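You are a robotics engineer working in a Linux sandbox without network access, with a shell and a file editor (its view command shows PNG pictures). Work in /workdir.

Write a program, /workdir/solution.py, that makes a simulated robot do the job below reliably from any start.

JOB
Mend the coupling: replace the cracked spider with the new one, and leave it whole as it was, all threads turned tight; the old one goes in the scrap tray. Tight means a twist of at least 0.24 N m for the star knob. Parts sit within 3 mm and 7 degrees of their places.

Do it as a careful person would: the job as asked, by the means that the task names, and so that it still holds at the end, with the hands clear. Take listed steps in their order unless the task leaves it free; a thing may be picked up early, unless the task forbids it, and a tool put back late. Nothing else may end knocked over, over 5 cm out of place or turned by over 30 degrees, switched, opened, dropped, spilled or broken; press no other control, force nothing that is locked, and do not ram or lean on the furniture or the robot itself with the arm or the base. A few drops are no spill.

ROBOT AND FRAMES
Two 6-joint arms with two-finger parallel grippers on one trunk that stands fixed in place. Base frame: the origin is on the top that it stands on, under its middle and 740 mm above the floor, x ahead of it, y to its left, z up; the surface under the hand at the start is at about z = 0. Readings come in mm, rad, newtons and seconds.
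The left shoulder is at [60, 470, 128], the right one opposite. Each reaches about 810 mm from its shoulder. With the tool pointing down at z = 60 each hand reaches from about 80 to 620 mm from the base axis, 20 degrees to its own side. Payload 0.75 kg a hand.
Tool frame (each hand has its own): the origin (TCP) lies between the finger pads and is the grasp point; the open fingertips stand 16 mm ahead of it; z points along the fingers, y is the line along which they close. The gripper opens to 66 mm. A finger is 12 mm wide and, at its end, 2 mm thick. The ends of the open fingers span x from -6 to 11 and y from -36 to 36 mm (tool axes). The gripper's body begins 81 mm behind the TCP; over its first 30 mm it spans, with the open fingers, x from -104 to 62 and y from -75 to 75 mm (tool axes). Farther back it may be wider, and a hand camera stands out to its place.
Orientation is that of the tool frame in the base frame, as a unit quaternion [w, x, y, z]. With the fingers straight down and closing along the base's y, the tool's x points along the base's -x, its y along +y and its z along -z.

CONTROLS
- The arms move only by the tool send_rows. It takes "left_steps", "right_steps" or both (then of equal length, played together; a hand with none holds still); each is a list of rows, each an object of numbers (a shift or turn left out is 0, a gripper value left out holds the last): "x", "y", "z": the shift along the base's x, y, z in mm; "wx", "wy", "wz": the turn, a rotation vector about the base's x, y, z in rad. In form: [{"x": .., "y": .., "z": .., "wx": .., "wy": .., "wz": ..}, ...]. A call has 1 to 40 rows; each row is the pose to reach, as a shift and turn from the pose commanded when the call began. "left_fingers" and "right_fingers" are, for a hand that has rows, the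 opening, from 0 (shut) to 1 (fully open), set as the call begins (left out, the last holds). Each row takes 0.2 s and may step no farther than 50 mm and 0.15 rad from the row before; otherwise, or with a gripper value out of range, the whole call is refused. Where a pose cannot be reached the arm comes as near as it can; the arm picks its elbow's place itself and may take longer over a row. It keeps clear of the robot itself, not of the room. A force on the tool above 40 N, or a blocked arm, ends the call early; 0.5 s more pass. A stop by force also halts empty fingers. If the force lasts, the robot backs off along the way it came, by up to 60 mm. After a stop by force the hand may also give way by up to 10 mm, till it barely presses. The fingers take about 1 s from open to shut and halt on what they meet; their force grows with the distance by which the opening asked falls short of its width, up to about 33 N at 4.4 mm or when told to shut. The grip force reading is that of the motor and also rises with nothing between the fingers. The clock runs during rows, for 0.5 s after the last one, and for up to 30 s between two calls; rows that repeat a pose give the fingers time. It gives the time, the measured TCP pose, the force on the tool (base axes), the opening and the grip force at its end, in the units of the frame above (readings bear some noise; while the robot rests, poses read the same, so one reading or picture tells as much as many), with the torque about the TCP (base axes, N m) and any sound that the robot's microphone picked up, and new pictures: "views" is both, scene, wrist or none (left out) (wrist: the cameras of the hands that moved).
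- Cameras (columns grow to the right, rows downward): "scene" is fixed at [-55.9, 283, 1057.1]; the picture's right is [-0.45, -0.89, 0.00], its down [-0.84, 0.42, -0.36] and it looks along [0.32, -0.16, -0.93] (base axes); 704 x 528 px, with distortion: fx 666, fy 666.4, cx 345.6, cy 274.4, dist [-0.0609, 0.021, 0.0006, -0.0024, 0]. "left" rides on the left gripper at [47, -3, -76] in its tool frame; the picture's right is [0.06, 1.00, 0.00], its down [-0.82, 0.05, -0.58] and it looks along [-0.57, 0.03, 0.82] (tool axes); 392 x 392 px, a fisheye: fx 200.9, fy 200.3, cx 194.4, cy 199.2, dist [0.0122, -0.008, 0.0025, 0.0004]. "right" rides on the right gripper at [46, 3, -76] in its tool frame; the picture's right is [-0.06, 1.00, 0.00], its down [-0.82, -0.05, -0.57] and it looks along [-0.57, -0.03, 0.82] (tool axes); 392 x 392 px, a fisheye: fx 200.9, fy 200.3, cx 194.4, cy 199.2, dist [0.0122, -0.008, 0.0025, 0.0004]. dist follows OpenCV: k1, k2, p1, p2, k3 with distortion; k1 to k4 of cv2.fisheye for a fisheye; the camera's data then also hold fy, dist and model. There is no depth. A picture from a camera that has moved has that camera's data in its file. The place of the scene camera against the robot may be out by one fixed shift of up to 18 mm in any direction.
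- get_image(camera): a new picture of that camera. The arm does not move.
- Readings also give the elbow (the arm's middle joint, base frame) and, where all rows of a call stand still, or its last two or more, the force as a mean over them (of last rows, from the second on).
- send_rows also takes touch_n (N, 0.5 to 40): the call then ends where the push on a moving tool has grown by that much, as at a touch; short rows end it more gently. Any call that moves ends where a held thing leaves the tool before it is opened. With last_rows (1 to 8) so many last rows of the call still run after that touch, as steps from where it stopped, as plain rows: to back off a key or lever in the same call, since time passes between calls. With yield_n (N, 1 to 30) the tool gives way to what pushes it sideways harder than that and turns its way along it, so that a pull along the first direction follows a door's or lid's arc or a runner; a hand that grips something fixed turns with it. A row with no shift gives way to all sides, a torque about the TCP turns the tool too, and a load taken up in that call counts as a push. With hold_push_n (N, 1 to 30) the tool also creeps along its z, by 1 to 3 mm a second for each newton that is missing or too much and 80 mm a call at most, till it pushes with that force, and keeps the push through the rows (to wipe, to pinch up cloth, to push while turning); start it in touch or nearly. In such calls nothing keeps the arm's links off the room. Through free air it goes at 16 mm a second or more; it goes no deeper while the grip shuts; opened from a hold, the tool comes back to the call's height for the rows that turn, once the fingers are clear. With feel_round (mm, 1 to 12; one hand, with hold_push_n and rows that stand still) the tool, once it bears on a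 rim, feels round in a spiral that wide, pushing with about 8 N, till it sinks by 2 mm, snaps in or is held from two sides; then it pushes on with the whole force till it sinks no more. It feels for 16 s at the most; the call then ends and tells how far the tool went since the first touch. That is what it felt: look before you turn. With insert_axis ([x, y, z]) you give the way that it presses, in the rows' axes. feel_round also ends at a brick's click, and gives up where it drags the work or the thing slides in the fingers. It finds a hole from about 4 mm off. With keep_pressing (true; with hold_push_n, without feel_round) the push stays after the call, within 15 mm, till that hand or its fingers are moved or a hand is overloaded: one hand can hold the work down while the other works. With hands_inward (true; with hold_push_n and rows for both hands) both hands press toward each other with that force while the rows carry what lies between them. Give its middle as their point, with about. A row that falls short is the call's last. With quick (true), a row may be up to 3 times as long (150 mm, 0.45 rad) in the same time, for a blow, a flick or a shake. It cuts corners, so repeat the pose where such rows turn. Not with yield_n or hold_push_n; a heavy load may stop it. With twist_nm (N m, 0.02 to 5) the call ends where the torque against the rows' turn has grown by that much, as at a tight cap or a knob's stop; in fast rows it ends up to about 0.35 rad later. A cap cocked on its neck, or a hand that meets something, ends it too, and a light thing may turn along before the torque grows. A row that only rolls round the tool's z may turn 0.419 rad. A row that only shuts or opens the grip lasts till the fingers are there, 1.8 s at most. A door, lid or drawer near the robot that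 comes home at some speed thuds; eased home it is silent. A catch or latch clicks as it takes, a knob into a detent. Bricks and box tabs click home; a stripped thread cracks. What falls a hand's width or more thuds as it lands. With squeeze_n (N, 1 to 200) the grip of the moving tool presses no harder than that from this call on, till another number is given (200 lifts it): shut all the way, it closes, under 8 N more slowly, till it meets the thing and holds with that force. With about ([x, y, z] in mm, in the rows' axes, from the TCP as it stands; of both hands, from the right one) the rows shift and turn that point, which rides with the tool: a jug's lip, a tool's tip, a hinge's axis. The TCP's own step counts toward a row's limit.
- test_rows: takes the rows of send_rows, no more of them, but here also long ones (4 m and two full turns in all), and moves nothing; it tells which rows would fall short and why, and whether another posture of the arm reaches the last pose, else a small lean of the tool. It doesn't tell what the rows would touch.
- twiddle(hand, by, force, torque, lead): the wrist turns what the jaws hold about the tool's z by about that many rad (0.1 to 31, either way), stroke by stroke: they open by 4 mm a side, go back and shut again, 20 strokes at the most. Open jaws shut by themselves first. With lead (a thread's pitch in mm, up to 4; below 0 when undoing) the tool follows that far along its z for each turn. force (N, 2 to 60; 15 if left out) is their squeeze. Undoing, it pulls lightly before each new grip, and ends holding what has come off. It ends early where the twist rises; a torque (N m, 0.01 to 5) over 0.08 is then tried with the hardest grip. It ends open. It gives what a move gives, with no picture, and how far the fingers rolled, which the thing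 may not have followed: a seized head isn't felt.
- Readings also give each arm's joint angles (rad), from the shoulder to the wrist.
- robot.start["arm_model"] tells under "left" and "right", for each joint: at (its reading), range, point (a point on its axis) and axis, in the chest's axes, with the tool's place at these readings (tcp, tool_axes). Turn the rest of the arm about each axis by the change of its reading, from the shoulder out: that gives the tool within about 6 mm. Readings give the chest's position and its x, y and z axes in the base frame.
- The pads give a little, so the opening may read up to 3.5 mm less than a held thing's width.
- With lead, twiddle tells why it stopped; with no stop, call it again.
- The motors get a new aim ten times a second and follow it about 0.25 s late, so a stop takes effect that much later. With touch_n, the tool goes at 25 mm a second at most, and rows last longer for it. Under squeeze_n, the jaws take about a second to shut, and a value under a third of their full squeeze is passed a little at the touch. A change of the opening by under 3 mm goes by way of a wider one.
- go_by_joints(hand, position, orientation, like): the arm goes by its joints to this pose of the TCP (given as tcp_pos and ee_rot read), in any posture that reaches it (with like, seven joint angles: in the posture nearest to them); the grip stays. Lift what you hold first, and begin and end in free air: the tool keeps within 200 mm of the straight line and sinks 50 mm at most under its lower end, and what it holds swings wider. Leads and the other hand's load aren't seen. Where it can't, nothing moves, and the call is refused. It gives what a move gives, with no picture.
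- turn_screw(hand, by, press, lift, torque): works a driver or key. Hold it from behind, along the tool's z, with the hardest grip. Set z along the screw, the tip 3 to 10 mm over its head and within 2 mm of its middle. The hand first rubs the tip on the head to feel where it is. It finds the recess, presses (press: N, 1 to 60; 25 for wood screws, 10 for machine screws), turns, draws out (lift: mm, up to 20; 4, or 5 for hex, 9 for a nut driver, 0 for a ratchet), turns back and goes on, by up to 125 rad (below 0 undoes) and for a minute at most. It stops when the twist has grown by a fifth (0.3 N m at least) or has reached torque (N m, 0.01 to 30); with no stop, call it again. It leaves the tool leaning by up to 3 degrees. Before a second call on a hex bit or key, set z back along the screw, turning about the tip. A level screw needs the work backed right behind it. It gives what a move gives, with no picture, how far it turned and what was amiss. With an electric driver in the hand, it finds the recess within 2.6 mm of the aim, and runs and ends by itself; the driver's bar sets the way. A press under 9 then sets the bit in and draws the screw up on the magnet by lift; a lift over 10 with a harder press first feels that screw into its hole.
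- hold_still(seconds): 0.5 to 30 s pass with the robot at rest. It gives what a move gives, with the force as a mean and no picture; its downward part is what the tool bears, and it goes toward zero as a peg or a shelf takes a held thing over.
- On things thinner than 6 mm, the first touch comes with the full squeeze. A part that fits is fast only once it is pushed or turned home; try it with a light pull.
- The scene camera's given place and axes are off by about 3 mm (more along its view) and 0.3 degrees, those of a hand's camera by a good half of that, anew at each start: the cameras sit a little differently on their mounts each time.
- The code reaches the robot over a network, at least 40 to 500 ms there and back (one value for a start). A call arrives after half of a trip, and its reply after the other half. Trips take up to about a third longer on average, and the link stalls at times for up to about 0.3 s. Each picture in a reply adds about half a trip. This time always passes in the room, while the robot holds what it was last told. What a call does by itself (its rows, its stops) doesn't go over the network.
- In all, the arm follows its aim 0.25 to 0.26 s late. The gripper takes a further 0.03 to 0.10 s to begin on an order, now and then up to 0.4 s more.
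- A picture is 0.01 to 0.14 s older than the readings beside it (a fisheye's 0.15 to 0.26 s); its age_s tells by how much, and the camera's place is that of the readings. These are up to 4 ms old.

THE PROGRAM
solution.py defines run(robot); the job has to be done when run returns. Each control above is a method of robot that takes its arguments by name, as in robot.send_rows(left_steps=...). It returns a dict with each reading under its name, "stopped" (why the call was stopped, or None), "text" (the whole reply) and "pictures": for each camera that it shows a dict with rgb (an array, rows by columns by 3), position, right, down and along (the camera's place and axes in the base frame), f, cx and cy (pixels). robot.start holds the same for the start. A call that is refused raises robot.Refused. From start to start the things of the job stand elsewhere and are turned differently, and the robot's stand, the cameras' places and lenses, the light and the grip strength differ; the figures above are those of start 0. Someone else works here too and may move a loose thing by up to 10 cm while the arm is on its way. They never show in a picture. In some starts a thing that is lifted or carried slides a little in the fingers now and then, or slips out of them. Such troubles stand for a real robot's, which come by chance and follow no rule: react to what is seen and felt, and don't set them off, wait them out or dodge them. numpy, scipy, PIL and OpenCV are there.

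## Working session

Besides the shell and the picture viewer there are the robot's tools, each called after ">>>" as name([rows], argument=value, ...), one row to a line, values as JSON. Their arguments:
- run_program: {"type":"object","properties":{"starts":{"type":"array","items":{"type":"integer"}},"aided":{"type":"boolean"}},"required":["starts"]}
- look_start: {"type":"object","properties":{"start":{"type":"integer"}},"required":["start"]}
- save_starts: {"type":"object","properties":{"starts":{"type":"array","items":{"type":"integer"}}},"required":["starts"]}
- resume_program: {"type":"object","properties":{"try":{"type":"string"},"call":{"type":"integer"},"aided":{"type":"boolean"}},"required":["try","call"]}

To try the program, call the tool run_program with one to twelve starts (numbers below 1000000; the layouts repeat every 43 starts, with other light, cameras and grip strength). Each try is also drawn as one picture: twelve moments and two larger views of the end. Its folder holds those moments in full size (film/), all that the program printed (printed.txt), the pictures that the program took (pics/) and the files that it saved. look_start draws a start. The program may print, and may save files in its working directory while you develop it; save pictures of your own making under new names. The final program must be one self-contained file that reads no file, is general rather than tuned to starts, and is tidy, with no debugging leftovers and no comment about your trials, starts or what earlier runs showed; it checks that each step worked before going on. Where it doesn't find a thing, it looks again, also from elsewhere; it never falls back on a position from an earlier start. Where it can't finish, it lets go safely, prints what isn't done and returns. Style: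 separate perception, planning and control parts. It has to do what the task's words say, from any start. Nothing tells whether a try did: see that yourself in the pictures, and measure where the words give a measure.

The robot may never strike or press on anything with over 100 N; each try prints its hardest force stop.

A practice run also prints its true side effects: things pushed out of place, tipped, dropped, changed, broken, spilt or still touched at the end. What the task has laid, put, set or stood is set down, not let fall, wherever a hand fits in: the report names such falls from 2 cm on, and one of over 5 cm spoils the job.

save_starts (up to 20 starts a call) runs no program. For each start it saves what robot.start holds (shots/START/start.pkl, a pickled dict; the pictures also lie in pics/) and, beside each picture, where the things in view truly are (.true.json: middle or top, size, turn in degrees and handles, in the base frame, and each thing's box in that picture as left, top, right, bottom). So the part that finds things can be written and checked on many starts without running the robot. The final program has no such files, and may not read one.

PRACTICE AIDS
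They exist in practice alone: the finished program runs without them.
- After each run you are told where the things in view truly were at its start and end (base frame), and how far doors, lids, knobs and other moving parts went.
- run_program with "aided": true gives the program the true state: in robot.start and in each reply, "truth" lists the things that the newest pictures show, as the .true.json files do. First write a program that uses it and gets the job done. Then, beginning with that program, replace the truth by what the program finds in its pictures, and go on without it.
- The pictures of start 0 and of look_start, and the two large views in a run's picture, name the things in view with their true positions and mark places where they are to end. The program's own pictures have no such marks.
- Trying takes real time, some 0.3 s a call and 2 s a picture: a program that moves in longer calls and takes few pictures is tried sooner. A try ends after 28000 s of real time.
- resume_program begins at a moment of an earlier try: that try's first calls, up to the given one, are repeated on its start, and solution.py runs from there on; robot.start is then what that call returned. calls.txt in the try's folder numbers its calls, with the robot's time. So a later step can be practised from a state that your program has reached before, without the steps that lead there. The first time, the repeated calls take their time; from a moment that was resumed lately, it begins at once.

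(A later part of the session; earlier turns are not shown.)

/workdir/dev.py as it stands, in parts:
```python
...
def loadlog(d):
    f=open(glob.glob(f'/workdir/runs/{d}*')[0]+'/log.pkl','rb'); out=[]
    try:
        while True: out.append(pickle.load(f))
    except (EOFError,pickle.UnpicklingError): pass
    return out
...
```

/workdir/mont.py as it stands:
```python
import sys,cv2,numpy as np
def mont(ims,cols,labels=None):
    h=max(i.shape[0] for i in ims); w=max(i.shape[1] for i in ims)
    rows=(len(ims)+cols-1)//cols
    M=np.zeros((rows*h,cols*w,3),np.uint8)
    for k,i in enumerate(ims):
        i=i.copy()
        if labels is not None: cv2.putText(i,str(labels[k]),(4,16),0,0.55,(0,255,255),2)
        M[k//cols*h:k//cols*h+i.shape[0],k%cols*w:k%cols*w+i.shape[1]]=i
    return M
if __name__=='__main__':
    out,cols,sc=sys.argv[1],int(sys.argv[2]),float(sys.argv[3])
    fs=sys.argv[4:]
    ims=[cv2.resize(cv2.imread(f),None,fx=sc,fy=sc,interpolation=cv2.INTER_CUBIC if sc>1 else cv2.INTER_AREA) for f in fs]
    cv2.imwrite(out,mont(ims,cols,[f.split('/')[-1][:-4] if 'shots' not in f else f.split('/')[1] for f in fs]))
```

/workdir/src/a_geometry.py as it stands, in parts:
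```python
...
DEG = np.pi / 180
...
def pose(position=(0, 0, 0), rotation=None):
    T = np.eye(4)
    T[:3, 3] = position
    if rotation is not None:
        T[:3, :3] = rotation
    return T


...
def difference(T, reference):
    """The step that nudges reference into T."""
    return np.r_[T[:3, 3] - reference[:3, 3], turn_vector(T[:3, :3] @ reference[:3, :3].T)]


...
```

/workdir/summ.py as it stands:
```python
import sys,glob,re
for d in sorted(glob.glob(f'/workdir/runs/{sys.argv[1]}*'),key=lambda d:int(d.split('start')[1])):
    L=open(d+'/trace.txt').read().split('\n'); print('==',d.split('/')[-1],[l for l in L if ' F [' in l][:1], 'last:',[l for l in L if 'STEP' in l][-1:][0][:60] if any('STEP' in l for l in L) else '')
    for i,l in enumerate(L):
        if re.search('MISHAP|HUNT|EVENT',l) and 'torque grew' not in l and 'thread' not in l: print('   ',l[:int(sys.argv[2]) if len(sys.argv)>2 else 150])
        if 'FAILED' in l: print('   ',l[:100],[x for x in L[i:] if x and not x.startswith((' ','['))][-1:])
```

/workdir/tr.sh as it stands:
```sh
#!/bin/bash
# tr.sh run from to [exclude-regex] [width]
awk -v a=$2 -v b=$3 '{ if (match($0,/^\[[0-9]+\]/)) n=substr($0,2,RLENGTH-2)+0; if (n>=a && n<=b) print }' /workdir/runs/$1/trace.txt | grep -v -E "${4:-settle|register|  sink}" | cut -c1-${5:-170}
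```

>>> run_program(starts=[24,25,31,32,33,34,35,36,37,38,39,40], aided=true)

```text
start 24: the program ran to its end; ended at 1123 s after 555 calls; force stops 0; side effects: none; picture: runs/017_start24/film.png
truly, at the start (base frame, mm): new spider middle [72.0, 181.0, 8.0], turned -50.0 degrees; upper hub middle [245.0, 50.0, 114.0], turned -90.0 degrees; bearing bridge middle [245.0, 50.0, 131.0], turned -90.0 degrees; star knob middle [245.0, 125.0, 148.0], turned -90.0 degrees; star knob middle [245.0, -25.0, 148.0], turned -90.0 degrees; cracked spider middle [245.0, 50.0, 83.0], turned -90.0 degrees; scrap tray top [345.0, -200.0, 4.0], turned -94.0 degrees; scrap tray middle [345.0, -200.0, 15.0], turned -94.0 degrees; leaflet middle [434.0, 378.0, 133.0], turned -81.0 degrees; inner plate middle [305.0, -400.0, 16.0], turned -89.0 degrees; inner plate middle [365.0, -400.0, 16.0], turned -92.0 degrees; plate rest middle [365.0, -400.0, 7.0], turned -90.0 degrees
truly, at the end (base frame, mm): new spider middle [245.0, 50.0, 83.0], turned -30.0 degrees; upper hub middle [245.0, 50.0, 114.0], turned -89.0 degrees; bearing bridge middle [244.0, 50.0, 131.0], turned -90.0 degrees; star knob middle [245.0, 125.0, 147.0], turned 103.0 degrees; star knob middle [245.0, -25.0, 147.0], turned 69.0 degrees; cracked spider middle [343.0, -202.0, 12.0], turned 6.0 degrees; scrap tray top [345.0, -200.0, 4.0], turned -94.0 degrees; inner plate middle [305.0, -400.0, 16.0], turned -89.0 degrees; pin link middle [210.0, -505.0, 23.0], turned -93.0 degrees; leaflet middle [434.0, 378.0, 133.0], turned -81.0 degrees; inner plate middle [365.0, -400.0, 16.0], turned -92.0 degrees; plate rest middle [365.0, -400.0, 7.0], turned -90.0 degrees; inner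 plate middle [425.0, -400.0, 16.0], turned -89.0 degrees; pin link middle [210.0, -635.0, 23.0], turned -86.0 degrees; bush link middle [415.0, -520.0, 14.0], turned -88.0 degrees; scrap tray middle [345.0, -200.0, 15.0], turned -94.0 degrees
The coupling is mended.

start 25: the program ran to its end; ended at 1024 s after 550 calls; force stops 0; side effects: none; picture: runs/017_start25/film.png
truly, at the start (base frame, mm): new spider middle [282.0, -33.0, 8.0], turned 75.0 degrees; upper hub middle [295.0, 100.0, 114.0], turned -90.0 degrees; bearing bridge middle [295.0, 100.0, 131.0], turned -90.0 degrees; star knob middle [295.0, 175.0, 148.0], turned -90.0 degrees; star knob middle [295.0, 25.0, 148.0], turned -90.0 degrees; cracked spider middle [295.0, 100.0, 83.0], turned -90.0 degrees; scrap tray top [395.0, -150.0, 4.0], turned -94.0 degrees; scrap tray middle [395.0, -150.0, 15.0], turned -94.0 degrees; leaflet middle [572.0, 345.0, 133.0], turned -96.0 degrees; inner plate middle [355.0, -350.0, 16.0], turned -89.0 degrees; inner plate middle [415.0, -350.0, 16.0], turned -92.0 degrees; plate rest middle [415.0, -350.0, 7.0], turned -90.0 degrees; inner plate middle [475.0, -350.0, 16.0], turned -89.0 degrees
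truly, at the end (base frame, mm): new spider middle [295.0, 100.0, 83.0], turned 90.0 degrees; upper hub middle [294.0, 100.0, 114.0], turned -91.0 degrees; bearing bridge middle [294.0, 101.0, 131.0], turned -90.0 degrees; star knob middle [295.0, 175.0, 147.0], turned -49.0 degrees; star knob middle [295.0, 25.0, 147.0], turned -83.0 degrees; cracked spider middle [394.0, -150.0, 12.0], turned 176.0 degrees; scrap tray top [395.0, -150.0, 4.0], turned -94.0 degrees; pin link middle [260.0, -455.0, 23.0], turned -93.0 degrees; inner plate middle [355.0, -350.0, 16.0], turned -89.0 degrees; pin link middle [260.0, -585.0, 23.0], turned -86.0 degrees; inner plate middle [415.0, -350.0, 16.0], turned -92.0 degrees; plate rest middle [415.0, -350.0, 7.0], turned -90.0 degrees; bush link middle [465.0, -470.0, 14.0], turned -88.0 degrees; inner plate middle [475.0, -350.0, 16.0], turned -89.0 degrees; pin cap middle [260.0, -705.0, 8.0], turned 90.0 degrees; bush link middle [469.0, -600.0, 14.0], turned -94.0 degrees
The coupling is mended.

start 31: the program ran to its end; ended at 1061 s after 492 calls; force stops 0; side effects: none; picture: runs/017_start31/film.png
truly, at the start (base frame, mm): new spider middle [324.0, 213.0, 8.0], turned 55.0 degrees; upper hub middle [245.0, 50.0, 114.0], turned -90.0 degrees; bearing bridge middle [245.0, 50.0, 131.0], turned -90.0 degrees; star knob middle [245.0, 125.0, 148.0], turned -90.0 degrees; star knob middle [245.0, -25.0, 148.0], turned -90.0 degrees; cracked spider middle [245.0, 50.0, 83.0], turned -90.0 degrees; scrap tray top [345.0, -200.0, 4.0], turned -94.0 degrees; scrap tray middle [345.0, -200.0, 15.0], turned -94.0 degrees; leaflet middle [518.0, 334.0, 133.0], turned -89.0 degrees; inner plate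 middle [305.0, -400.0, 16.0], turned -89.0 degrees; inner plate middle [365.0, -400.0, 16.0], turned -92.0 degrees; plate rest middle [365.0, -400.0, 7.0], turned -90.0 degrees
truly, at the end (base frame, mm): new spider middle [245.0, 50.0, 83.0], turned 150.0 degrees; upper hub middle [245.0, 50.0, 114.0], turned -90.0 degrees; bearing bridge middle [244.0, 49.0, 131.0], turned -90.0 degrees; star knob middle [245.0, 125.0, 147.0], turned 104.0 degrees; star knob middle [245.0, -25.0, 147.0], turned 131.0 degrees; cracked spider middle [344.0, -201.0, 12.0], turned 16.0 degrees; scrap tray top [345.0, -200.0, 4.0], turned -94.0 degrees; inner plate middle [305.0, -400.0, 16.0], turned -89.0 degrees; pin link middle [210.0, -505.0, 23.0], turned -93.0 degrees; inner plate middle [365.0, -400.0, 16.0], turned -92.0 degrees; plate rest middle [365.0, -400.0, 7.0], turned -90.0 degrees; inner plate middle [425.0, -400.0, 16.0], turned -89.0 degrees; bush link middle [415.0, -520.0, 14.0], turned -88.0 degrees; pin link middle [210.0, -635.0, 23.0], turned -86.0 degrees; leaflet middle [518.0, 334.0, 133.0], turned -89.0 degrees; scrap tray middle [345.0, -200.0, 15.0], turned -94.0 degrees
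The coupling is mended.

start 32: the program ran to its end; ended at 1003 s after 507 calls; force stops 0; side effects: none; picture: runs/017_start32/film.png
truly, at the start (base frame, mm): new spider middle [217.0, 276.0, 8.0], turned -88.0 degrees; upper hub middle [245.0, 50.0, 114.0], turned -90.0 degrees; bearing bridge middle [245.0, 50.0, 131.0], turned -90.0 degrees; star knob middle [245.0, 125.0, 148.0], turned -90.0 degrees; star knob middle [245.0, -25.0, 148.0], turned -90.0 degrees; cracked spider middle [245.0, 50.0, 83.0], turned -90.0 degrees; scrap tray top [345.0, -200.0, 4.0], turned -94.0 degrees; inner plate middle [305.0, -400.0, 16.0], turned -89.0 degrees; inner plate middle [365.0, -400.0, 16.0], turned -92.0 degrees; pin link middle [210.0, -505.0, 23.0], turned -93.0 degrees; plate rest middle [365.0, -400.0, 7.0], turned -90.0 degrees; leaflet middle [458.0, 377.0, 133.0], turned -90.0 degrees; inner plate middle [425.0, -400.0, 16.0], turned -89.0 degrees; bush link middle [415.0, -520.0, 14.0], turned -88.0 degrees; pin link middle [210.0, -635.0, 23.0], turned -86.0 degrees; bush link middle [419.0, -650.0, 14.0], turned -94.0 degrees
truly, at the end (base frame, mm): new spider middle [245.0, 50.0, 83.0], turned -91.0 degrees; upper hub middle [245.0, 50.0, 114.0], turned -91.0 degrees; bearing bridge middle [244.0, 50.0, 131.0], turned -90.0 degrees; star knob middle [245.0, 125.0, 147.0], turned 119.0 degrees; star knob middle [245.0, -25.0, 147.0], turned 130.0 degrees; cracked spider middle [344.0, -201.0, 12.0], turned -5.0 degrees; scrap tray top [345.0, -200.0, 4.0], turned -94.0 degrees; inner plate middle [305.0, -400.0, 16.0], turned -89.0 degrees; pin link middle [210.0, -505.0, 23.0], turned -93.0 degrees; inner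 plate middle [365.0, -400.0, 16.0], turned -92.0 degrees; leaflet middle [458.0, 377.0, 133.0], turned -90.0 degrees; plate rest middle [365.0, -400.0, 7.0], turned -90.0 degrees; inner plate middle [425.0, -400.0, 16.0], turned -89.0 degrees; pin link middle [210.0, -635.0, 23.0], turned -86.0 degrees; bush link middle [415.0, -520.0, 14.0], turned -88.0 degrees; scrap tray middle [345.0, -200.0, 15.0], turned -94.0 degrees
The coupling is mended.

start 33: the program ran to its end; ended at 1021 s after 523 calls; force stops 0; side effects: none; picture: runs/017_start33/film.png
truly, at the start (base frame, mm): new spider middle [189.0, -54.0, 8.0], turned 1.0 degrees; upper hub middle [295.0, 0.0, 114.0], turned -90.0 degrees; bearing bridge middle [295.0, 0.0, 131.0], turned -90.0 degrees; star knob middle [295.0, 75.0, 148.0], turned -90.0 degrees; star knob middle [295.0, -75.0, 148.0], turned -90.0 degrees; cracked spider middle [295.0, 0.0, 83.0], turned -90.0 degrees; scrap tray top [395.0, -250.0, 4.0], turned -94.0 degrees; leaflet middle [499.0, 278.0, 133.0], turned -101.0 degrees; scrap tray middle [395.0, -250.0, 15.0], turned -94.0 degrees; inner plate middle [355.0, -450.0, 16.0], turned -89.0 degrees; inner plate middle [415.0, -450.0, 16.0], turned -92.0 degrees; plate rest middle [415.0, -450.0, 7.0], turned -90.0 degrees; inner plate middle [475.0, -450.0, 16.0], turned -89.0 degrees
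truly, at the end (base frame, mm): new spider middle [295.0, 0.0, 83.0], turned 91.0 degrees; upper hub middle [295.0, 0.0, 114.0], turned -89.0 degrees; bearing bridge middle [295.0, -1.0, 131.0], turned -90.0 degrees; star knob middle [295.0, 75.0, 147.0], turned 123.0 degrees; star knob middle [295.0, -75.0, 147.0], turned 120.0 degrees; cracked spider middle [392.0, -250.0, 12.0], turned -5.0 degrees; scrap tray top [395.0, -250.0, 4.0], turned -94.0 degrees; inner plate middle [355.0, -450.0, 16.0], turned -89.0 degrees; pin link middle [260.0, -555.0, 23.0], turned -93.0 degrees; inner plate middle [415.0, -450.0, 16.0], turned -92.0 degrees; plate rest middle [415.0, -450.0, 7.0], turned -90.0 degrees; leaflet middle [499.0, 278.0, 133.0], turned -101.0 degrees; inner plate middle [475.0, -450.0, 16.0], turned -89.0 degrees; pin link middle [260.0, -685.0, 23.0], turned -86.0 degrees; scrap tray middle [395.0, -250.0, 15.0], turned -94.0 degrees; bush link middle [465.0, -570.0, 14.0], turned -88.0 degrees
The coupling is mended.

start 34: the program ran to its end; ended at 1276 s after 526 calls; force stops 0; side effects: none; picture: runs/017_start34/film.png
truly, at the start (base frame, mm): new spider middle [110.0, 179.0, 8.0], turned -143.0 degrees; upper hub middle [295.0, 100.0, 114.0], turned -90.0 degrees; bearing bridge middle [295.0, 100.0, 131.0], turned -90.0 degrees; star knob middle [295.0, 175.0, 148.0], turned -90.0 degrees; star knob middle [295.0, 25.0, 148.0], turned -90.0 degrees; cracked spider middle [295.0, 100.0, 83.0], turned -90.0 degrees; scrap tray top [395.0, -150.0, 4.0], turned -94.0 degrees; pin link middle [260.0, -455.0, 23.0], turned -93.0 degrees; inner plate middle [355.0, -350.0, 16.0], turned -89.0 degrees; pin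 link middle [260.0, -585.0, 23.0], turned -86.0 degrees; leaflet middle [547.0, 305.0, 133.0], turned -98.0 degrees; inner plate middle [415.0, -350.0, 16.0], turned -92.0 degrees; bush link middle [465.0, -470.0, 14.0], turned -88.0 degrees; plate rest middle [415.0, -350.0, 7.0], turned -90.0 degrees; inner plate middle [475.0, -350.0, 16.0], turned -89.0 degrees; bush link middle [469.0, -600.0, 14.0], turned -94.0 degrees
truly, at the end (base frame, mm): new spider middle [295.0, 100.0, 83.0], turned -150.0 degrees; upper hub middle [295.0, 100.0, 114.0], turned -90.0 degrees; bearing bridge middle [295.0, 99.0, 131.0], turned -90.0 degrees; star knob middle [295.0, 175.0, 147.0], turned 53.0 degrees; star knob middle [295.0, 25.0, 147.0], turned 107.0 degrees; cracked spider middle [395.0, -151.0, 12.0], turned 176.0 degrees; scrap tray top [395.0, -150.0, 4.0], turned -94.0 degrees; pin link middle [260.0, -455.0, 23.0], turned -93.0 degrees; inner plate middle [355.0, -350.0, 16.0], turned -89.0 degrees; pin link middle [260.0, -585.0, 23.0], turned -86.0 degrees; inner plate middle [415.0, -350.0, 16.0], turned -92.0 degrees; plate rest middle [415.0, -350.0, 7.0], turned -90.0 degrees; bush link middle [465.0, -470.0, 14.0], turned -88.0 degrees; inner plate middle [475.0, -350.0, 16.0], turned -89.0 degrees; pin cap middle [260.0, -705.0, 8.0], turned 90.0 degrees; leaflet middle [547.0, 305.0, 133.0], turned -98.0 degrees
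The coupling is mended.

start 35: the program ran to its end; ended at 730 s after 358 calls; force stops 0; side effects: none; picture: runs/017_start35/film.png
truly, at the start (base frame, mm): new spider middle [278.0, 252.0, 8.0], turned -175.0 degrees; upper hub middle [245.0, -50.0, 114.0], turned -90.0 degrees; bearing bridge middle [245.0, -50.0, 131.0], turned -90.0 degrees; star knob middle [245.0, 25.0, 148.0], turned -90.0 degrees; star knob middle [245.0, -125.0, 148.0], turned -90.0 degrees; cracked spider middle [245.0, -50.0, 83.0], turned -90.0 degrees; scrap tray top [345.0, -300.0, 4.0], turned -94.0 degrees; scrap tray middle [345.0, -300.0, 15.0], turned -94.0 degrees; leaflet middle [554.0, 88.0, 133.0], turned -92.0 degrees; inner plate middle [305.0, -500.0, 16.0], turned -89.0 degrees; inner plate middle [365.0, -500.0, 16.0], turned -92.0 degrees
truly, at the end (base frame, mm): new spider middle [245.0, -50.0, 83.0], turned 150.0 degrees; upper hub middle [337.0, -36.0, 22.0], turned 147.0 degrees; bearing bridge middle [157.0, -272.0, 6.0], turned -150.0 degrees; star knob middle [303.0, 136.0, 11.0], turned -89.0 degrees; star knob middle [91.0, -186.0, 11.0], turned 29.0 degrees; cracked spider middle [344.0, -302.0, 12.0], turned 176.0 degrees; scrap tray top [345.0, -300.0, 4.0], turned -94.0 degrees; inner plate middle [305.0, -500.0, 16.0], turned -89.0 degrees; inner plate middle [365.0, -500.0, 16.0], turned -92.0 degrees; plate rest middle [365.0, -500.0, 7.0], turned -90.0 degrees; pin link middle [210.0, -605.0, 23.0], turned -93.0 degrees; scrap tray middle [345.0, -300.0, 15.0], turned -94.0 degrees; inner plate middle [425.0, -500.0, 16.0], turned -89.0 degrees; bush link middle [415.0, -620.0, 14.0], turned -88.0 degrees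; pin link middle [210.0, -735.0, 23.0], turned -86.0 degrees
Stopped, as the upper hub was not found. Not done: fit the upper hub; fit the bridge; screw the left star knob tight; screw the right star knob tight; move the hands clear.

start 36: the program ran to its end; ended at 1154 s after 561 calls; force stops 0; side effects: none; picture: runs/017_start36/film.png
truly, at the start (base frame, mm): new spider middle [335.0, 262.0, 8.0], turned -180.0 degrees; upper hub middle [295.0, 0.0, 114.0], turned -90.0 degrees; bearing bridge middle [295.0, 0.0, 131.0], turned -90.0 degrees; star knob middle [295.0, 75.0, 148.0], turned -90.0 degrees; star knob middle [295.0, -75.0, 148.0], turned -90.0 degrees; cracked spider middle [295.0, 0.0, 83.0], turned -90.0 degrees; scrap tray top [395.0, -250.0, 4.0], turned -94.0 degrees; scrap tray middle [395.0, -250.0, 15.0], turned -94.0 degrees; leaflet middle [580.0, 238.0, 133.0], turned -97.0 degrees
truly, at the end (base frame, mm): new spider middle [295.0, 0.0, 83.0], turned -150.0 degrees; upper hub middle [295.0, -1.0, 114.0], turned -90.0 degrees; bearing bridge middle [295.0, -1.0, 131.0], turned -90.0 degrees; star knob middle [295.0, 75.0, 147.0], turned 108.0 degrees; star knob middle [295.0, -75.0, 147.0], turned 59.0 degrees; cracked spider middle [394.0, -250.0, 12.0], turned 176.0 degrees; scrap tray top [396.0, -250.0, 4.0], turned -94.0 degrees; inner plate middle [355.0, -450.0, 16.0], turned -89.0 degrees; pin link middle [260.0, -555.0, 23.0], turned -93.0 degrees; inner plate middle [415.0, -450.0, 16.0], turned -92.0 degrees; plate rest middle [415.0, -450.0, 7.0], turned -90.0 degrees; inner plate middle [475.0, -450.0, 16.0], turned -89.0 degrees; pin link middle [260.0, -685.0, 23.0], turned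 -86.0 degrees; scrap tray middle [396.0, -250.0, 15.0], turned -94.0 degrees; bush link middle [465.0, -570.0, 14.0], turned -88.0 degrees; leaflet middle [580.0, 238.0, 133.0], turned -97.0 degrees
The coupling is mended.

start 37: the program ran to its end; ended at 1030 s after 507 calls; force stops 0; side effects: none; picture: runs/017_start37/film.png
truly, at the start (base frame, mm): new spider middle [331.0, 217.0, 8.0], turned 147.0 degrees; upper hub middle [295.0, 0.0, 114.0], turned -90.0 degrees; bearing bridge middle [295.0, 0.0, 131.0], turned -90.0 degrees; star knob middle [295.0, 75.0, 148.0], turned -90.0 degrees; star knob middle [295.0, -75.0, 148.0], turned -90.0 degrees; cracked spider middle [295.0, 0.0, 83.0], turned -90.0 degrees; scrap tray top [395.0, -250.0, 4.0], turned -94.0 degrees; scrap tray middle [395.0, -250.0, 15.0], turned -94.0 degrees; leaflet middle [531.0, 286.0, 133.0], turned -91.0 degrees; inner plate middle [355.0, -450.0, 16.0], turned -89.0 degrees
truly, at the end (base frame, mm): new spider middle [295.0, 0.0, 83.0], turned 149.0 degrees; upper hub middle [295.0, 0.0, 114.0], turned -92.0 degrees; bearing bridge middle [295.0, 1.0, 131.0], turned -90.0 degrees; star knob middle [295.0, 75.0, 147.0], turned 114.0 degrees; star knob middle [295.0, -75.0, 147.0], turned 45.0 degrees; cracked spider middle [393.0, -251.0, 12.0], turned -154.0 degrees; scrap tray top [395.0, -250.0, 4.0], turned -94.0 degrees; inner plate middle [355.0, -450.0, 16.0], turned -89.0 degrees; pin link middle [260.0, -555.0, 23.0], turned -93.0 degrees; inner plate middle [415.0, -450.0, 16.0], turned -92.0 degrees; plate rest middle [415.0, -450.0, 7.0], turned -90.0 degrees; inner plate middle [475.0, -450.0, 16.0], turned -89.0 degrees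; pin link middle [260.0, -685.0, 23.0], turned -86.0 degrees; scrap tray middle [395.0, -250.0, 15.0], turned -94.0 degrees; leaflet middle [531.0, 286.0, 133.0], turned -91.0 degrees; bush link middle [465.0, -570.0, 14.0], turned -88.0 degrees
The coupling is mended.

start 38: the program ran to its end; ended at 960 s after 499 calls; force stops 0; side effects: none; picture: runs/017_start38/film.png
truly, at the start (base frame, mm): new spider middle [211.0, 206.0, 8.0], turned 101.0 degrees; upper hub middle [245.0, 50.0, 114.0], turned -90.0 degrees; bearing bridge middle [245.0, 50.0, 131.0], turned -90.0 degrees; star knob middle [245.0, 125.0, 148.0], turned -90.0 degrees; star knob middle [245.0, -25.0, 148.0], turned -90.0 degrees; cracked spider middle [245.0, 50.0, 83.0], turned -90.0 degrees; scrap tray top [345.0, -200.0, 4.0], turned -94.0 degrees; inner plate middle [305.0, -400.0, 16.0], turned -89.0 degrees; inner plate middle [365.0, -400.0, 16.0], turned -92.0 degrees; pin link middle [210.0, -505.0, 23.0], turned -93.0 degrees; plate rest middle [365.0, -400.0, 7.0], turned -90.0 degrees; inner plate middle [425.0, -400.0, 16.0], turned -89.0 degrees; bush link middle [415.0, -520.0, 14.0], turned -88.0 degrees; leaflet middle [546.0, 199.0, 133.0], turned -94.0 degrees; pin link middle [210.0, -635.0, 23.0], turned -86.0 degrees; bush link middle [419.0, -650.0, 14.0], turned -94.0 degrees
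truly, at the end (base frame, mm): new spider middle [245.0, 50.0, 83.0], turned 30.0 degrees; upper hub middle [245.0, 51.0, 114.0], turned -90.0 degrees; bearing bridge middle [245.0, 50.0, 131.0], turned -90.0 degrees; star knob middle [245.0, 125.0, 147.0], turned 81.0 degrees; star knob middle [245.0, -25.0, 147.0], turned 113.0 degrees; cracked spider middle [343.0, -202.0, 12.0], turned -4.0 degrees; scrap tray top [345.0, -200.0, 4.0], turned -94.0 degrees; inner plate middle [305.0, -400.0, 16.0], turned -89.0 degrees; pin link middle [210.0, -505.0, 23.0], turned -93.0 degrees; inner plate middle [365.0, -400.0, 16.0], turned -92.0 degrees; plate rest middle [365.0, -400.0, 7.0], turned -90.0 degrees; inner plate middle [425.0, -400.0, 16.0], turned -89.0 degrees; pin link middle [210.0, -635.0, 23.0], turned -86.0 degrees; bush link middle [415.0, -520.0, 14.0], turned -88.0 degrees; scrap tray middle [345.0, -200.0, 15.0], turned -94.0 degrees; bush link middle [419.0, -650.0, 14.0], turned -94.0 degrees
The coupling is mended.

start 39: the program ran to its end; ended at 1003 s after 531 calls; force stops 0; side effects: none; picture: runs/017_start39/film.png
truly, at the start (base frame, mm): new spider middle [208.0, 85.0, 8.0], turned 93.0 degrees; upper hub middle [245.0, -50.0, 114.0], turned -90.0 degrees; bearing bridge middle [245.0, -50.0, 131.0], turned -90.0 degrees; star knob middle [245.0, 25.0, 148.0], turned -90.0 degrees; star knob middle [245.0, -125.0, 148.0], turned -90.0 degrees; cracked spider middle [245.0, -50.0, 83.0], turned -90.0 degrees; scrap tray top [345.0, -300.0, 4.0], turned -94.0 degrees; scrap tray middle [345.0, -300.0, 15.0], turned -94.0 degrees; leaflet middle [515.0, 69.0, 133.0], turned -87.0 degrees; inner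 plate middle [305.0, -500.0, 16.0], turned -89.0 degrees; inner plate middle [365.0, -500.0, 16.0], turned -92.0 degrees; plate rest middle [365.0, -500.0, 7.0], turned -90.0 degrees; inner plate middle [425.0, -500.0, 16.0], turned -89.0 degrees
truly, at the end (base frame, mm): new spider middle [245.0, -50.0, 83.0], turned 150.0 degrees; upper hub middle [245.0, -50.0, 114.0], turned -90.0 degrees; bearing bridge middle [244.0, -50.0, 131.0], turned -90.0 degrees; star knob middle [255.0, 12.0, 153.0], turned 155.0 degrees; star knob middle [100.0, -181.0, 11.0], turned 30.0 degrees; cracked spider middle [344.0, -298.0, 12.0], turned -163.0 degrees; scrap tray top [345.0, -300.0, 4.0], turned -94.0 degrees; inner plate middle [305.0, -500.0, 16.0], turned -89.0 degrees; inner plate middle [365.0, -500.0, 16.0], turned -92.0 degrees; plate rest middle [365.0, -500.0, 7.0], turned -90.0 degrees; pin link middle [210.0, -605.0, 23.0], turned -93.0 degrees; scrap tray middle [345.0, -300.0, 15.0], turned -94.0 degrees; inner plate middle [425.0, -500.0, 16.0], turned -89.0 degrees; bush link middle [415.0, -620.0, 14.0], turned -88.0 degrees; pin link middle [210.0, -735.0, 23.0], turned -86.0 degrees
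Stopped, as the fingers did not close rightly on the left star knob. Not done: screw the left star knob tight; screw the right star knob tight; move the hands clear.

start 40: the program ran to its end; ended at 1301 s after 536 calls; force stops 0; side effects: none; picture: runs/017_start40/film.png
truly, at the start (base frame, mm): new spider middle [249.0, 256.0, 8.0], turned 46.0 degrees; upper hub middle [295.0, 0.0, 114.0], turned -90.0 degrees; bearing bridge middle [295.0, 0.0, 131.0], turned -90.0 degrees; star knob middle [295.0, 75.0, 148.0], turned -90.0 degrees; star knob middle [295.0, -75.0, 148.0], turned -90.0 degrees; cracked spider middle [295.0, 0.0, 83.0], turned -90.0 degrees; scrap tray top [395.0, -250.0, 4.0], turned -94.0 degrees; scrap tray middle [395.0, -250.0, 15.0], turned -94.0 degrees; leaflet middle [574.0, 64.0, 133.0], turned -106.0 degrees; inner plate middle [355.0, -450.0, 16.0], turned -89.0 degrees; inner plate middle [415.0, -450.0, 16.0], turned -92.0 degrees; plate rest middle [415.0, -450.0, 7.0], turned -90.0 degrees
truly, at the end (base frame, mm): new spider middle [295.0, 0.0, 83.0], turned 30.0 degrees; upper hub middle [295.0, 0.0, 114.0], turned -90.0 degrees; bearing bridge middle [295.0, 0.0, 131.0], turned -90.0 degrees; star knob middle [295.0, 75.0, 147.0], turned 3.0 degrees; star knob middle [295.0, -75.0, 147.0], turned 106.0 degrees; cracked spider middle [396.0, -249.0, 12.0], turned -164.0 degrees; scrap tray top [395.0, -250.0, 4.0], turned -94.0 degrees; inner plate middle [355.0, -450.0, 16.0], turned -89.0 degrees; pin link middle [260.0, -555.0, 23.0], turned -93.0 degrees; inner plate middle [415.0, -450.0, 16.0], turned -92.0 degrees; plate rest middle [415.0, -450.0, 7.0], turned -90.0 degrees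; inner plate middle [475.0, -450.0, 16.0], turned -89.0 degrees; scrap tray middle [395.0, -250.0, 15.0], turned -94.0 degrees; pin link middle [260.0, -685.0, 23.0], turned -86.0 degrees; bush link middle [465.0, -570.0, 14.0], turned -88.0 degrees
The coupling is mended.
```

```bash
cd /workdir && python3 summ.py 017 200 | cut -c1-230 | head -70
```

```text
== 017_start24 ['[22] F [247.81  48.28   0.  ] -90.42'] last: [554] STEP move the hands clear 944.2 1115.4
== 017_start25 ['[22] F [302.13  98.02   0.  ] -90.15'] last: [549] STEP move the hands clear 1018.9 552.6
== 017_start31 ['[22] F [245.82  47.87   0.  ] -90.62'] last: [491] STEP move the hands clear 875.9 1053.0
== 017_start32 ['[22] F [251.65  52.68   0.  ] -89.79'] last: [506] STEP move the hands clear 837.0 995.2
== 017_start33 ['[22] F [299.38   4.65   0.  ] -89.13'] last: [522] STEP move the hands clear 850.5 1013.7
    [156] MISHAP the place for the bridge is not free
    [186] MISHAP the place for the upper hub is not free
== 017_start34 ['[22] F [299.53  97.7    0.  ] -89.94'] last: [525] STEP move the hands clear 1269.5 622.2
== 017_start35 ['[22] F [244.18 -46.9    0.  ] -89.18'] last: [312] STEP fit the upper hub 493.7 600.7
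    [188] EVENT send_rows 384.4 [243.9, 438.1, 284.8] [403.4, -164.9, 236.9] heard: thud | stopped in row 17 (right hand): the held thing left the tool; the commanded pose is now the measured one
    [188] MISHAP the right arm was stopped: stopped in row 17 (right hand): the held thing left the tool; the commanded pose is now the measured one
    [190] HUNT upper hub
    [314] MISHAP the upper hub is not where it was
    [316] HUNT upper hub
    [358] FAILED the upper hub was not found []
== 017_start36 ['[22] F [300.04   1.47   0.  ] -89.21'] last: [560] STEP move the hands clear 970.7 1146.3
    [269] MISHAP the new spider has been moved
== 017_start37 ['[22] F [301.06  -0.04   0.  ] -90.24'] last: [506] STEP move the hands clear 858.1 1022.4
== 017_start38 ['[22] F [245.99  52.19   0.  ] -90.03'] last: [498] STEP move the hands clear 795.7 952.8
== 017_start39 ['[22] F [247.15 -50.46   0.  ] -89.85'] last: [383] STEP screw the left star knob tight 508.4 731.4
    [419] EVENT send_rows 804.2 [248.9, 27.7, 165.7] [224.2, -435.2, 285.9] the left tool went since the first touch: [-2.0, -0.5, -8.2] | stopped in row 3 (left hand): it sank and bears again, or is held
    [434] MISHAP the fingers did not close rightly on the left star knob
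    [447] MISHAP the fingers did not close rightly on the left star knob
    [461] MISHAP the fingers did not close rightly on the left star knob
    [474] MISHAP the fingers did not close rightly on the left star knob
    [487] MISHAP the fingers did not close rightly on the left star knob
    [500] MISHAP the fingers did not close rightly on the left star knob
    [513] MISHAP the fingers did not close rightly on the left star knob
    [526] MISHAP the fingers did not close rightly on the left star knob
    [526] FAILED the fingers did not close rightly on the left star knob []
== 017_start40 ['[22] F [289.62  -1.15   0.  ] -90.23'] last: [535] STEP move the hands clear 1098.2 1293.5
```

```bash
cd /workdir && ./tr.sh 017_start35 182 194 'register' 170; echo; ./tr.sh 017_start39 403 434 'register' 170
```

```text
[182]   sink [243.87 -45.08 116.11] [-0.64  0.84 -1.03] [1.5 3.4 4.1]
[183]   sink [243.7  -45.63 113.86] [-0.81  0.29  0.32] [1.5 2.3 5. ]
[184] match upper hub 83 0.61 [244.33 -46.24  76.97] -89.18 0.22
[184] at grip [ 0.64 -0.32  0.83] [ 0.14 -0.19 -0.1 ]
[185] clasp upper hub 51.0 [1.2 0.8 6.5]
[186]    TRUTH upper hub (245.0, -49.0, 135.0) -90.0 0 [98.0, 172.0]
[186] lifted upper hub [ 0.13  0.23 -3.01] [ 0.4  0.6 -8.4]
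[187] grip upper hub 49 72 0.62 [ 0.4  -0.31 35.09] [-0.19  0.09] -179.97 51.0
[187] spot upper hub 1.75 [ 496. -238.] 68.0 -28.01
[187] route [244.   -45.58 133.71] [ 496.28 -237.74   80.09] 18 233.72 0.0
[188] EVENT send_rows 384.4 [243.9, 438.1, 284.8] [403.4, -164.9, 236.9] heard: thud | stopped in row 17 (right hand): the held thing left the tool; the commanded pose is
[188]    TRUTH upper hub (337.0, -36.0, 22.0) 147.0 115 [-20.0, 64.0]
[188] MISHAP the right arm was stopped: stopped in row 17 (right hand): the held thing left the tool; the commanded pose is now the measured one
[190] HUNT upper hub
[191] match upper hub 22 0.61 [344.71 -44.47   0.14] -142.92 0.21
[191] match upper hub 9 0.32 [281.86  12.57  -0.89] -142.92 0.07
[191] match upper hub 4 0.19 [ 373.53 -340.1    -0.06] -142.92 0.03
[191] STEP put the cracked spider in the scrap tray 189.8 388.1
[191] route [ 399.04 -158.18  239.15] [244.18 -46.9  165.  ] 12 239.15 0.0
[194] match cracked spider 85 0.75 [243.96 -46.93  75.25] -89.55 0.68
[194] route [245.1  -48.18 165.22] [244.03 -46.87 140.25] 3 165.22 0.0

[403]    TRUTH star knob (248.0, 27.0, 164.0) 143.0 3 [152.0, 175.0]
[403] settle [-1.15 -1.06  0.95] [-0.28 -0.04 -0.32] [-3.22 -5.03 -3.31  5.45  3.46  0.49] [ 1.3 -2.   7.6]
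[404] settle [-0.95 -0.05  1.04] [ 0.04 -0.06 -0.16] [-2.44 -5.59 -3.41  5.78  2.64 -0.4 ] [ 2.  -3.6  9.3]
[405] grip left star knob 52 56 0.71 [-0.76  0.3  23.47] [-3.78 -0.26] 59.53 30.8
[405] over seat [-1.14 -0.01  1.04] [-0.06 -0.08 -0.13]
[406]    TRUTH star knob (246.0, 26.0, 164.0) 142.0 3 [152.0, 176.0]
[406] settle [0.97 0.27 0.74] [-0.01 -0.19 -0.2 ] [-1.74 -5.93 -3.87  5.42  3.5  -0.56] [ 0.8 -0.8  3.5]
[407]    TRUTH star knob (248.0, 27.0, 164.0) 142.0 3 [152.0, 175.0]
[407] settle [-1.24 -0.81  1.04] [-0.18 -0.04  0.21] [-2.05 -6.25 -4.47  3.91  3.71 -2.53] [-5.3 11.3 -0.1]
[408] settle [-1.03 -0.21  0.93] [-0.16  0.13  0.13] [-1.28 -6.64 -4.91  4.22  3.66 -0.64] [ 1.1 -2.9  5.9]
[409]    TRUTH star knob (247.0, 27.0, 164.0) 142.0 3 [152.0, 175.0]
[409] settle [ 0.06 -1.22  0.94] [-0.24  0.06 -0.03] [-1.06 -7.29 -4.82  5.26  3.73  0.29] [ 0.4 -5.5  7.3]
[410] settle [-0.94 -0.01  0.94] [ 0.08  0.04 -0.11] [-1.1  -6.64 -6.87  6.    4.11  0.08] [-1.9  4.7  3.9]
[411]    TRUTH star knob (248.0, 25.0, 166.0) 142.0 3 [154.0, 177.0]
[411] settle [-0.5   0.66 -0.97] [0.08 0.04 0.12] [-0.58 -6.68 -7.73  6.02  5.47  0.  ] [ 1.4 -1.9  3.9]
[412]    TRUTH star knob (248.0, 25.0, 165.0) 142.0 3 [154.0, 177.0]
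[412] grip left star knob 55 59 0.75 [-0.76  0.29 23.44] [-3.75 -0.24] 59.52 30.8
[412] over seat [-0.57  0.72 -0.74] [-0.06  0.02  0.18]
[413]    TRUTH star knob (246.0, 25.0, 164.0) 142.0 3 [152.0, 176.0]
[413] settle [0.52 0.63 0.78] [-0.04 -0.01  0.1 ] [-0.49 -7.33 -5.67  6.11  4.57  0.77] [-1.6  1.3  1.7]
[414]    TRUTH star knob (247.0, 26.0, 166.0) 142.0 3 [154.0, 177.0]
[414] settle [-0.01 -0.37 -1.15] [ 0.03 -0.09 -0.06] [-1.17 -8.28 -5.3   6.14  4.83  0.9 ] [ 0.1 -1.   4.5]
[415]    TRUTH star knob (247.0, 27.0, 166.0) 142.0 3 [154.0, 177.0]
[415] grip left star knob 54 61 0.74 [-0.77  0.27 23.42] [-3.72 -0.23] 59.5 30.8
[415] over seat [ 0.03 -0.41 -0.95] [-0.07 -0.03 -0.04]
[416]    TRUTH star knob (247.0, 26.0, 164.0) 142.0 3 [152.0, 175.0]
[416]   sink [246.92  22.64 177.27] [0.07 0.4  1.95] [ 4.  -7.8 12.8]
[417]    TRUTH star knob (247.0, 26.0, 163.0) 142.0 2 [152.0, 175.0]
[417]   sink [247.02  22.23 177.11] [ 0.17 -0.02  4.79] [ 3.  -7.7 14.8]
[418]   sink [247.03  21.91 177.16] [ 0.18 -0.34  7.83] [ 2.  -7.2 17.4]
[418] offered left star knob 9.3 0.0 -0.01
[419] EVENT send_rows 804.2 [248.9, 27.7, 165.7] [224.2, -435.2, 285.9] the left tool went since the first touch: [-2.0, -0.5, -8.2] | stopped in row 3 (left hand): it sa
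[419]    TRUTH star knob (245.0, 25.0, 155.0) 142.0 0 [144.0, 166.0]
[419] offered left star knob 0.93 0.0 0.02
[420]    TRUTH star knob (245.0, 25.0, 157.0) 142.0 0 [146.0, 167.0]
[421]    TRUTH star knob (244.0, 22.0, 164.0) -168.0 3 [152.0, 175.0]
[421] stroke 143.43 [245.48  17.71 177.13] 0.03 [  5.1 -12.7   6.7] -2.71
[422]    TRUTH star knob (254.0, 11.0, 153.0) 149.0 90 [137.0, 169.0]
[423] route [246.49  18.86 233.37] [246.96  24.54 212.43] 45 233.37 0.0
[427] match left star knob 19 0.2 [251.22  16.   143.5 ] 131.04 0.08
[428] settle [ 0.23 -0.78 -0.56] [0.15 0.02 0.06] [-0.87 -7.92 -4.73  5.64  3.87  0.89] [-1.3  2.   1.9]
[429] match left star knob 24 0.21 [245.57  19.49 143.81] 127.71 0.3
[430]   sink [247.24  24.03 180.74] [ 0.28 -0.51  1.31] [ 0.9 -2.4  4. ]
[431]   sink [247.17  23.78 173.48] [ 0.21 -0.76  1.06] [ 0.8 -1.5  3.4]
[432]   sink [247.38  24.03 168.15] [ 0.42 -0.51  0.73] [ 2.3 -2.3  3.8]
[433] match left star knob 22 0.17 [244.96  19.38 143.46] 134.16 0.26
[433] at grip [-0.41  0.41 -0.48] [ 0.01 -0.06 -0.02]
[434]    TRUTH star knob (254.0, 15.0, 154.0) 164.0 90 [136.0, 172.0]
[434] clasp left star knob 23.7 [-0.9  7.3  0.6]
[434] MISHAP the fingers did not close rightly on the left star knob
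```

```bash
cd /workdir && cat > t14.py <<'E'
from dev import *
def rd(r,side):
    w,x,y,z=r[side+'_ee_rot']; return pose(r[side+'_tcp_pos'],Rotation.from_quat([x,y,z,w]).as_matrix())
L=loadlog('017_start39')
for i in range(418,426):
    n,k,r=L[i]; side='left'
    print(i,n,{a:b for a,b in k.items() if 'steps' not in a},len(k.get(side+'_steps',[])),np.array(list(k[side+'_steps'][-1].values())) if side+'_steps' in k else '')
    print('   ',r[side+'_tcp_pos'],r[side+'_joint angles'],r[side+'_wrist_force'],r['stopped'])
print('resync jumps')
for run in sorted(glob.glob('runs/017*')):
    L=loadlog(run[5:])
    for i in range(25,len(L)):
        n,k,r=L[i]
        if n=='go_by_joints':
            side=k['hand']; j=i
            while j>1 and not(L[j][2]['stopped'] or 'feel_round' in L[j][1]): j-=1
            print(run[5:],i,i-j,str(L[j][2]['stopped'])[30:62],difference(rd(r,side),rd(L[i-1][2],side))/[1,1,1,DEG,DEG,DEG])
E
python3 t14.py | cut -c1-220 | head -60
```

```text
418 send_rows {} 3 [-0.   -0.   -2.99  0.    0.    0.  ]
    [251.0, 28.4, 174.0] [1.173, 0.476, 0.0, 1.073, -0.024, 1.637, 2.688] [2.0, -7.2, 17.4] None
419 send_rows {'hold_push_n': 6, 'feel_round': 3} 3 [0. 0. 0. 0. 0. 0.]
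    [248.9, 27.7, 165.7] [1.178, 0.48, 0.0, 1.098, -0.026, 1.616, 2.691] [1.4, -3.6, 2.4] stopped in row 3 (left hand): it sank and bears again, or is held from two sides; the commanded pose is now the measured one
420 send_rows {} 1 [-0.19 -0.93 12.27 -0.03 -0.01  0.  ]
    [248.8, 27.5, 167.5] [1.178, 0.48, 0.0, 1.091, -0.024, 1.623, 2.691] [0.4, 1.2, -5.4] None
421 send_rows {'twist_nm': 0.2} 14 [ 0.    0.    0.   -0.01 -0.03  0.87]
    [248.7, 24.7, 174.2] [1.185, 0.482, 0.0, 1.065, -0.038, 1.635, -2.709] [5.1, -12.7, 6.7] None
422 send_rows {'left_fingers': 0.6924242424242425} 3 [0. 0. 0. 0. 0. 0.]
    [248.7, 24.8, 174.3] [1.185, 0.482, 0.0, 1.065, -0.038, 1.634, -2.719] [1.6, -2.2, -0.4] None
423 send_rows {} 9 [ 0.07 -3.28 50.48 -0.   -0.01 -0.  ]
    [250.0, 25.3, 230.1] [1.187, 0.499, 0.0, 0.848, -0.047, 1.819, -2.721] [-5.0, 13.0, -7.4] None
424 send_rows {'left_fingers': 0.7681818181818182} 40 [ 1.44  6.41 -5.68 -0.03  0.02 -1.64]
    [253.1, 26.8, 215.9] [1.145, 0.459, 0.0, 0.963, 0.037, 1.717, 1.895] [6.6, -13.3, 5.1] None
425 send_rows {'left_fingers': 0.7681818181818182} 6 [ 0.21  0.85 -1.    0.01  0.02  0.6 ]
    [252.5, 27.9, 215.7] [1.152, 0.452, 0.0, 0.974, 0.021, 1.71, 2.494] [6.9, -13.5, 4.4] None
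resync jumps
017_start24 450 4 the torque grew by the amount as [-1.6   0.7  -6.5  -0.09  0.93 -2.47]
017_start24 537 4  the torque grew by the amount a [ 1.9  -1.4  -9.3  -0.69 -0.51 -2.4 ]
017_start25 449 4 the torque grew by the amount as [-1.2  -0.4  -3.7  -0.28  0.96 -2.5 ]
017_start25 533 4 the torque grew by the amount as [-1.4   0.8  -8.9   0.69  1.45 -2.91]
017_start31 390 4 the torque grew by the amount as [-1.   -0.4  -3.8  -0.16  0.53 -2.69]
017_start31 475 4  the torque grew by the amount a [ 0.1  -1.   -9.2  -1.13 -0.55 -2.53]
017_start32 408 4 the torque grew by the amount as [ 0.1   1.3  -4.9  -0.11  0.86 -2.42]
017_start32 490 4  the torque grew by the amount a [ 1.2  -1.   -6.8  -0.63 -0.44 -1.49]
017_start33 160 159  [ 0.   -0.2   0.1  -0.    0.   -0.08]
017_start33 190 189  [-0.3  -0.1  -0.7   0.2  -0.11 -0.  ]
017_start33 419 4 the torque grew by the amount as [ 0.6   1.8  -8.1  -0.11  0.86 -2.59]
017_start33 503 4  the torque grew by the amount a [ 1.2  -0.8  -5.5  -0.55 -0.62 -1.94]
017_start34 415 4 the torque grew by the amount as [-2.2   0.8  -6.4   0.23  0.9  -2.86]
017_start34 506 4 the torque grew by the amount as [-0.2   0.1  -8.5   0.37  0.95 -2.9 ]
017_start35 193 5 : the held thing left the tool;  [  2.5    1.5  -10.9   -0.89  -0.26   0.05]
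017_start35 319 131 : the held thing left the tool;  [ 0.5  -1.6   0.1   0.11 -0.    0.  ]
017_start36 273 272  [-0.1   0.    0.1   0.   -0.   -0.26]
017_start36 456 4 the torque grew by the amount as [ -0.7   -1.1  -10.4   -0.32   0.68  -2.99]
017_start36 541 4  the torque grew by the amount a [ 1.2  -1.3  -5.   -0.79 -0.22 -2.61]
017_start37 408 4  the torque grew by the amount a [  0.5   -1.1  -12.3   -0.58   0.8   -2.39]
017_start37 486 4  the torque grew by the amount a [ 1.1  -1.6  -7.9  -0.96 -0.73 -2.08]
017_start38 402 4  the torque grew by the amount a [ 0.7  -0.9  -7.   -0.9   0.71 -3.16]
017_start38 480 4  the torque grew by the amount a [ 1.3  -0.7  -7.6  -0.75 -1.09 -2.53]
017_start39 426 7 it sank and bears again, or is h [-0.7   1.3  -5.6   0.52  0.27 -0.01]
017_start39 439 20 it sank and bears again, or is h [ 0.    0.6   0.3   0.09  0.07 -0.  ]
017_start39 452 33 it sank and bears again, or is h [ 0.2  -0.5   0.7  -0.09 -0.07  0.  ]
017_start39 466 47 it sank and bears again, or is h [ 0.    0.    1.   -0.07  0.09  0.  ]
017_start39 479 60 it sank and bears again, or is h [0. 0. 0. 0. 0. 0.]
017_start39 492 73 it sank and bears again, or is h [0.  0.  0.1 0.  0.  0. ]
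017_start39 505 86 it sank and bears again, or is h [0.  0.  0.3 0.  0.  0. ]
017_start39 518 99 it sank and bears again, or is h [0.  0.  0.3 0.  0.  0. ]
017_start39 531 112 it sank and bears again, or is h [ 0.    0.5  -0.1  -0.   -0.   -0.11]
017_start40 437 4  the torque grew by the amount a [ 1.6  -0.8  -8.9  -0.53  0.43 -2.59]
017_start40 518 4  the torque grew by the amount a [ 1.3  -1.2  -5.5  -0.63 -0.39 -3.13]
```

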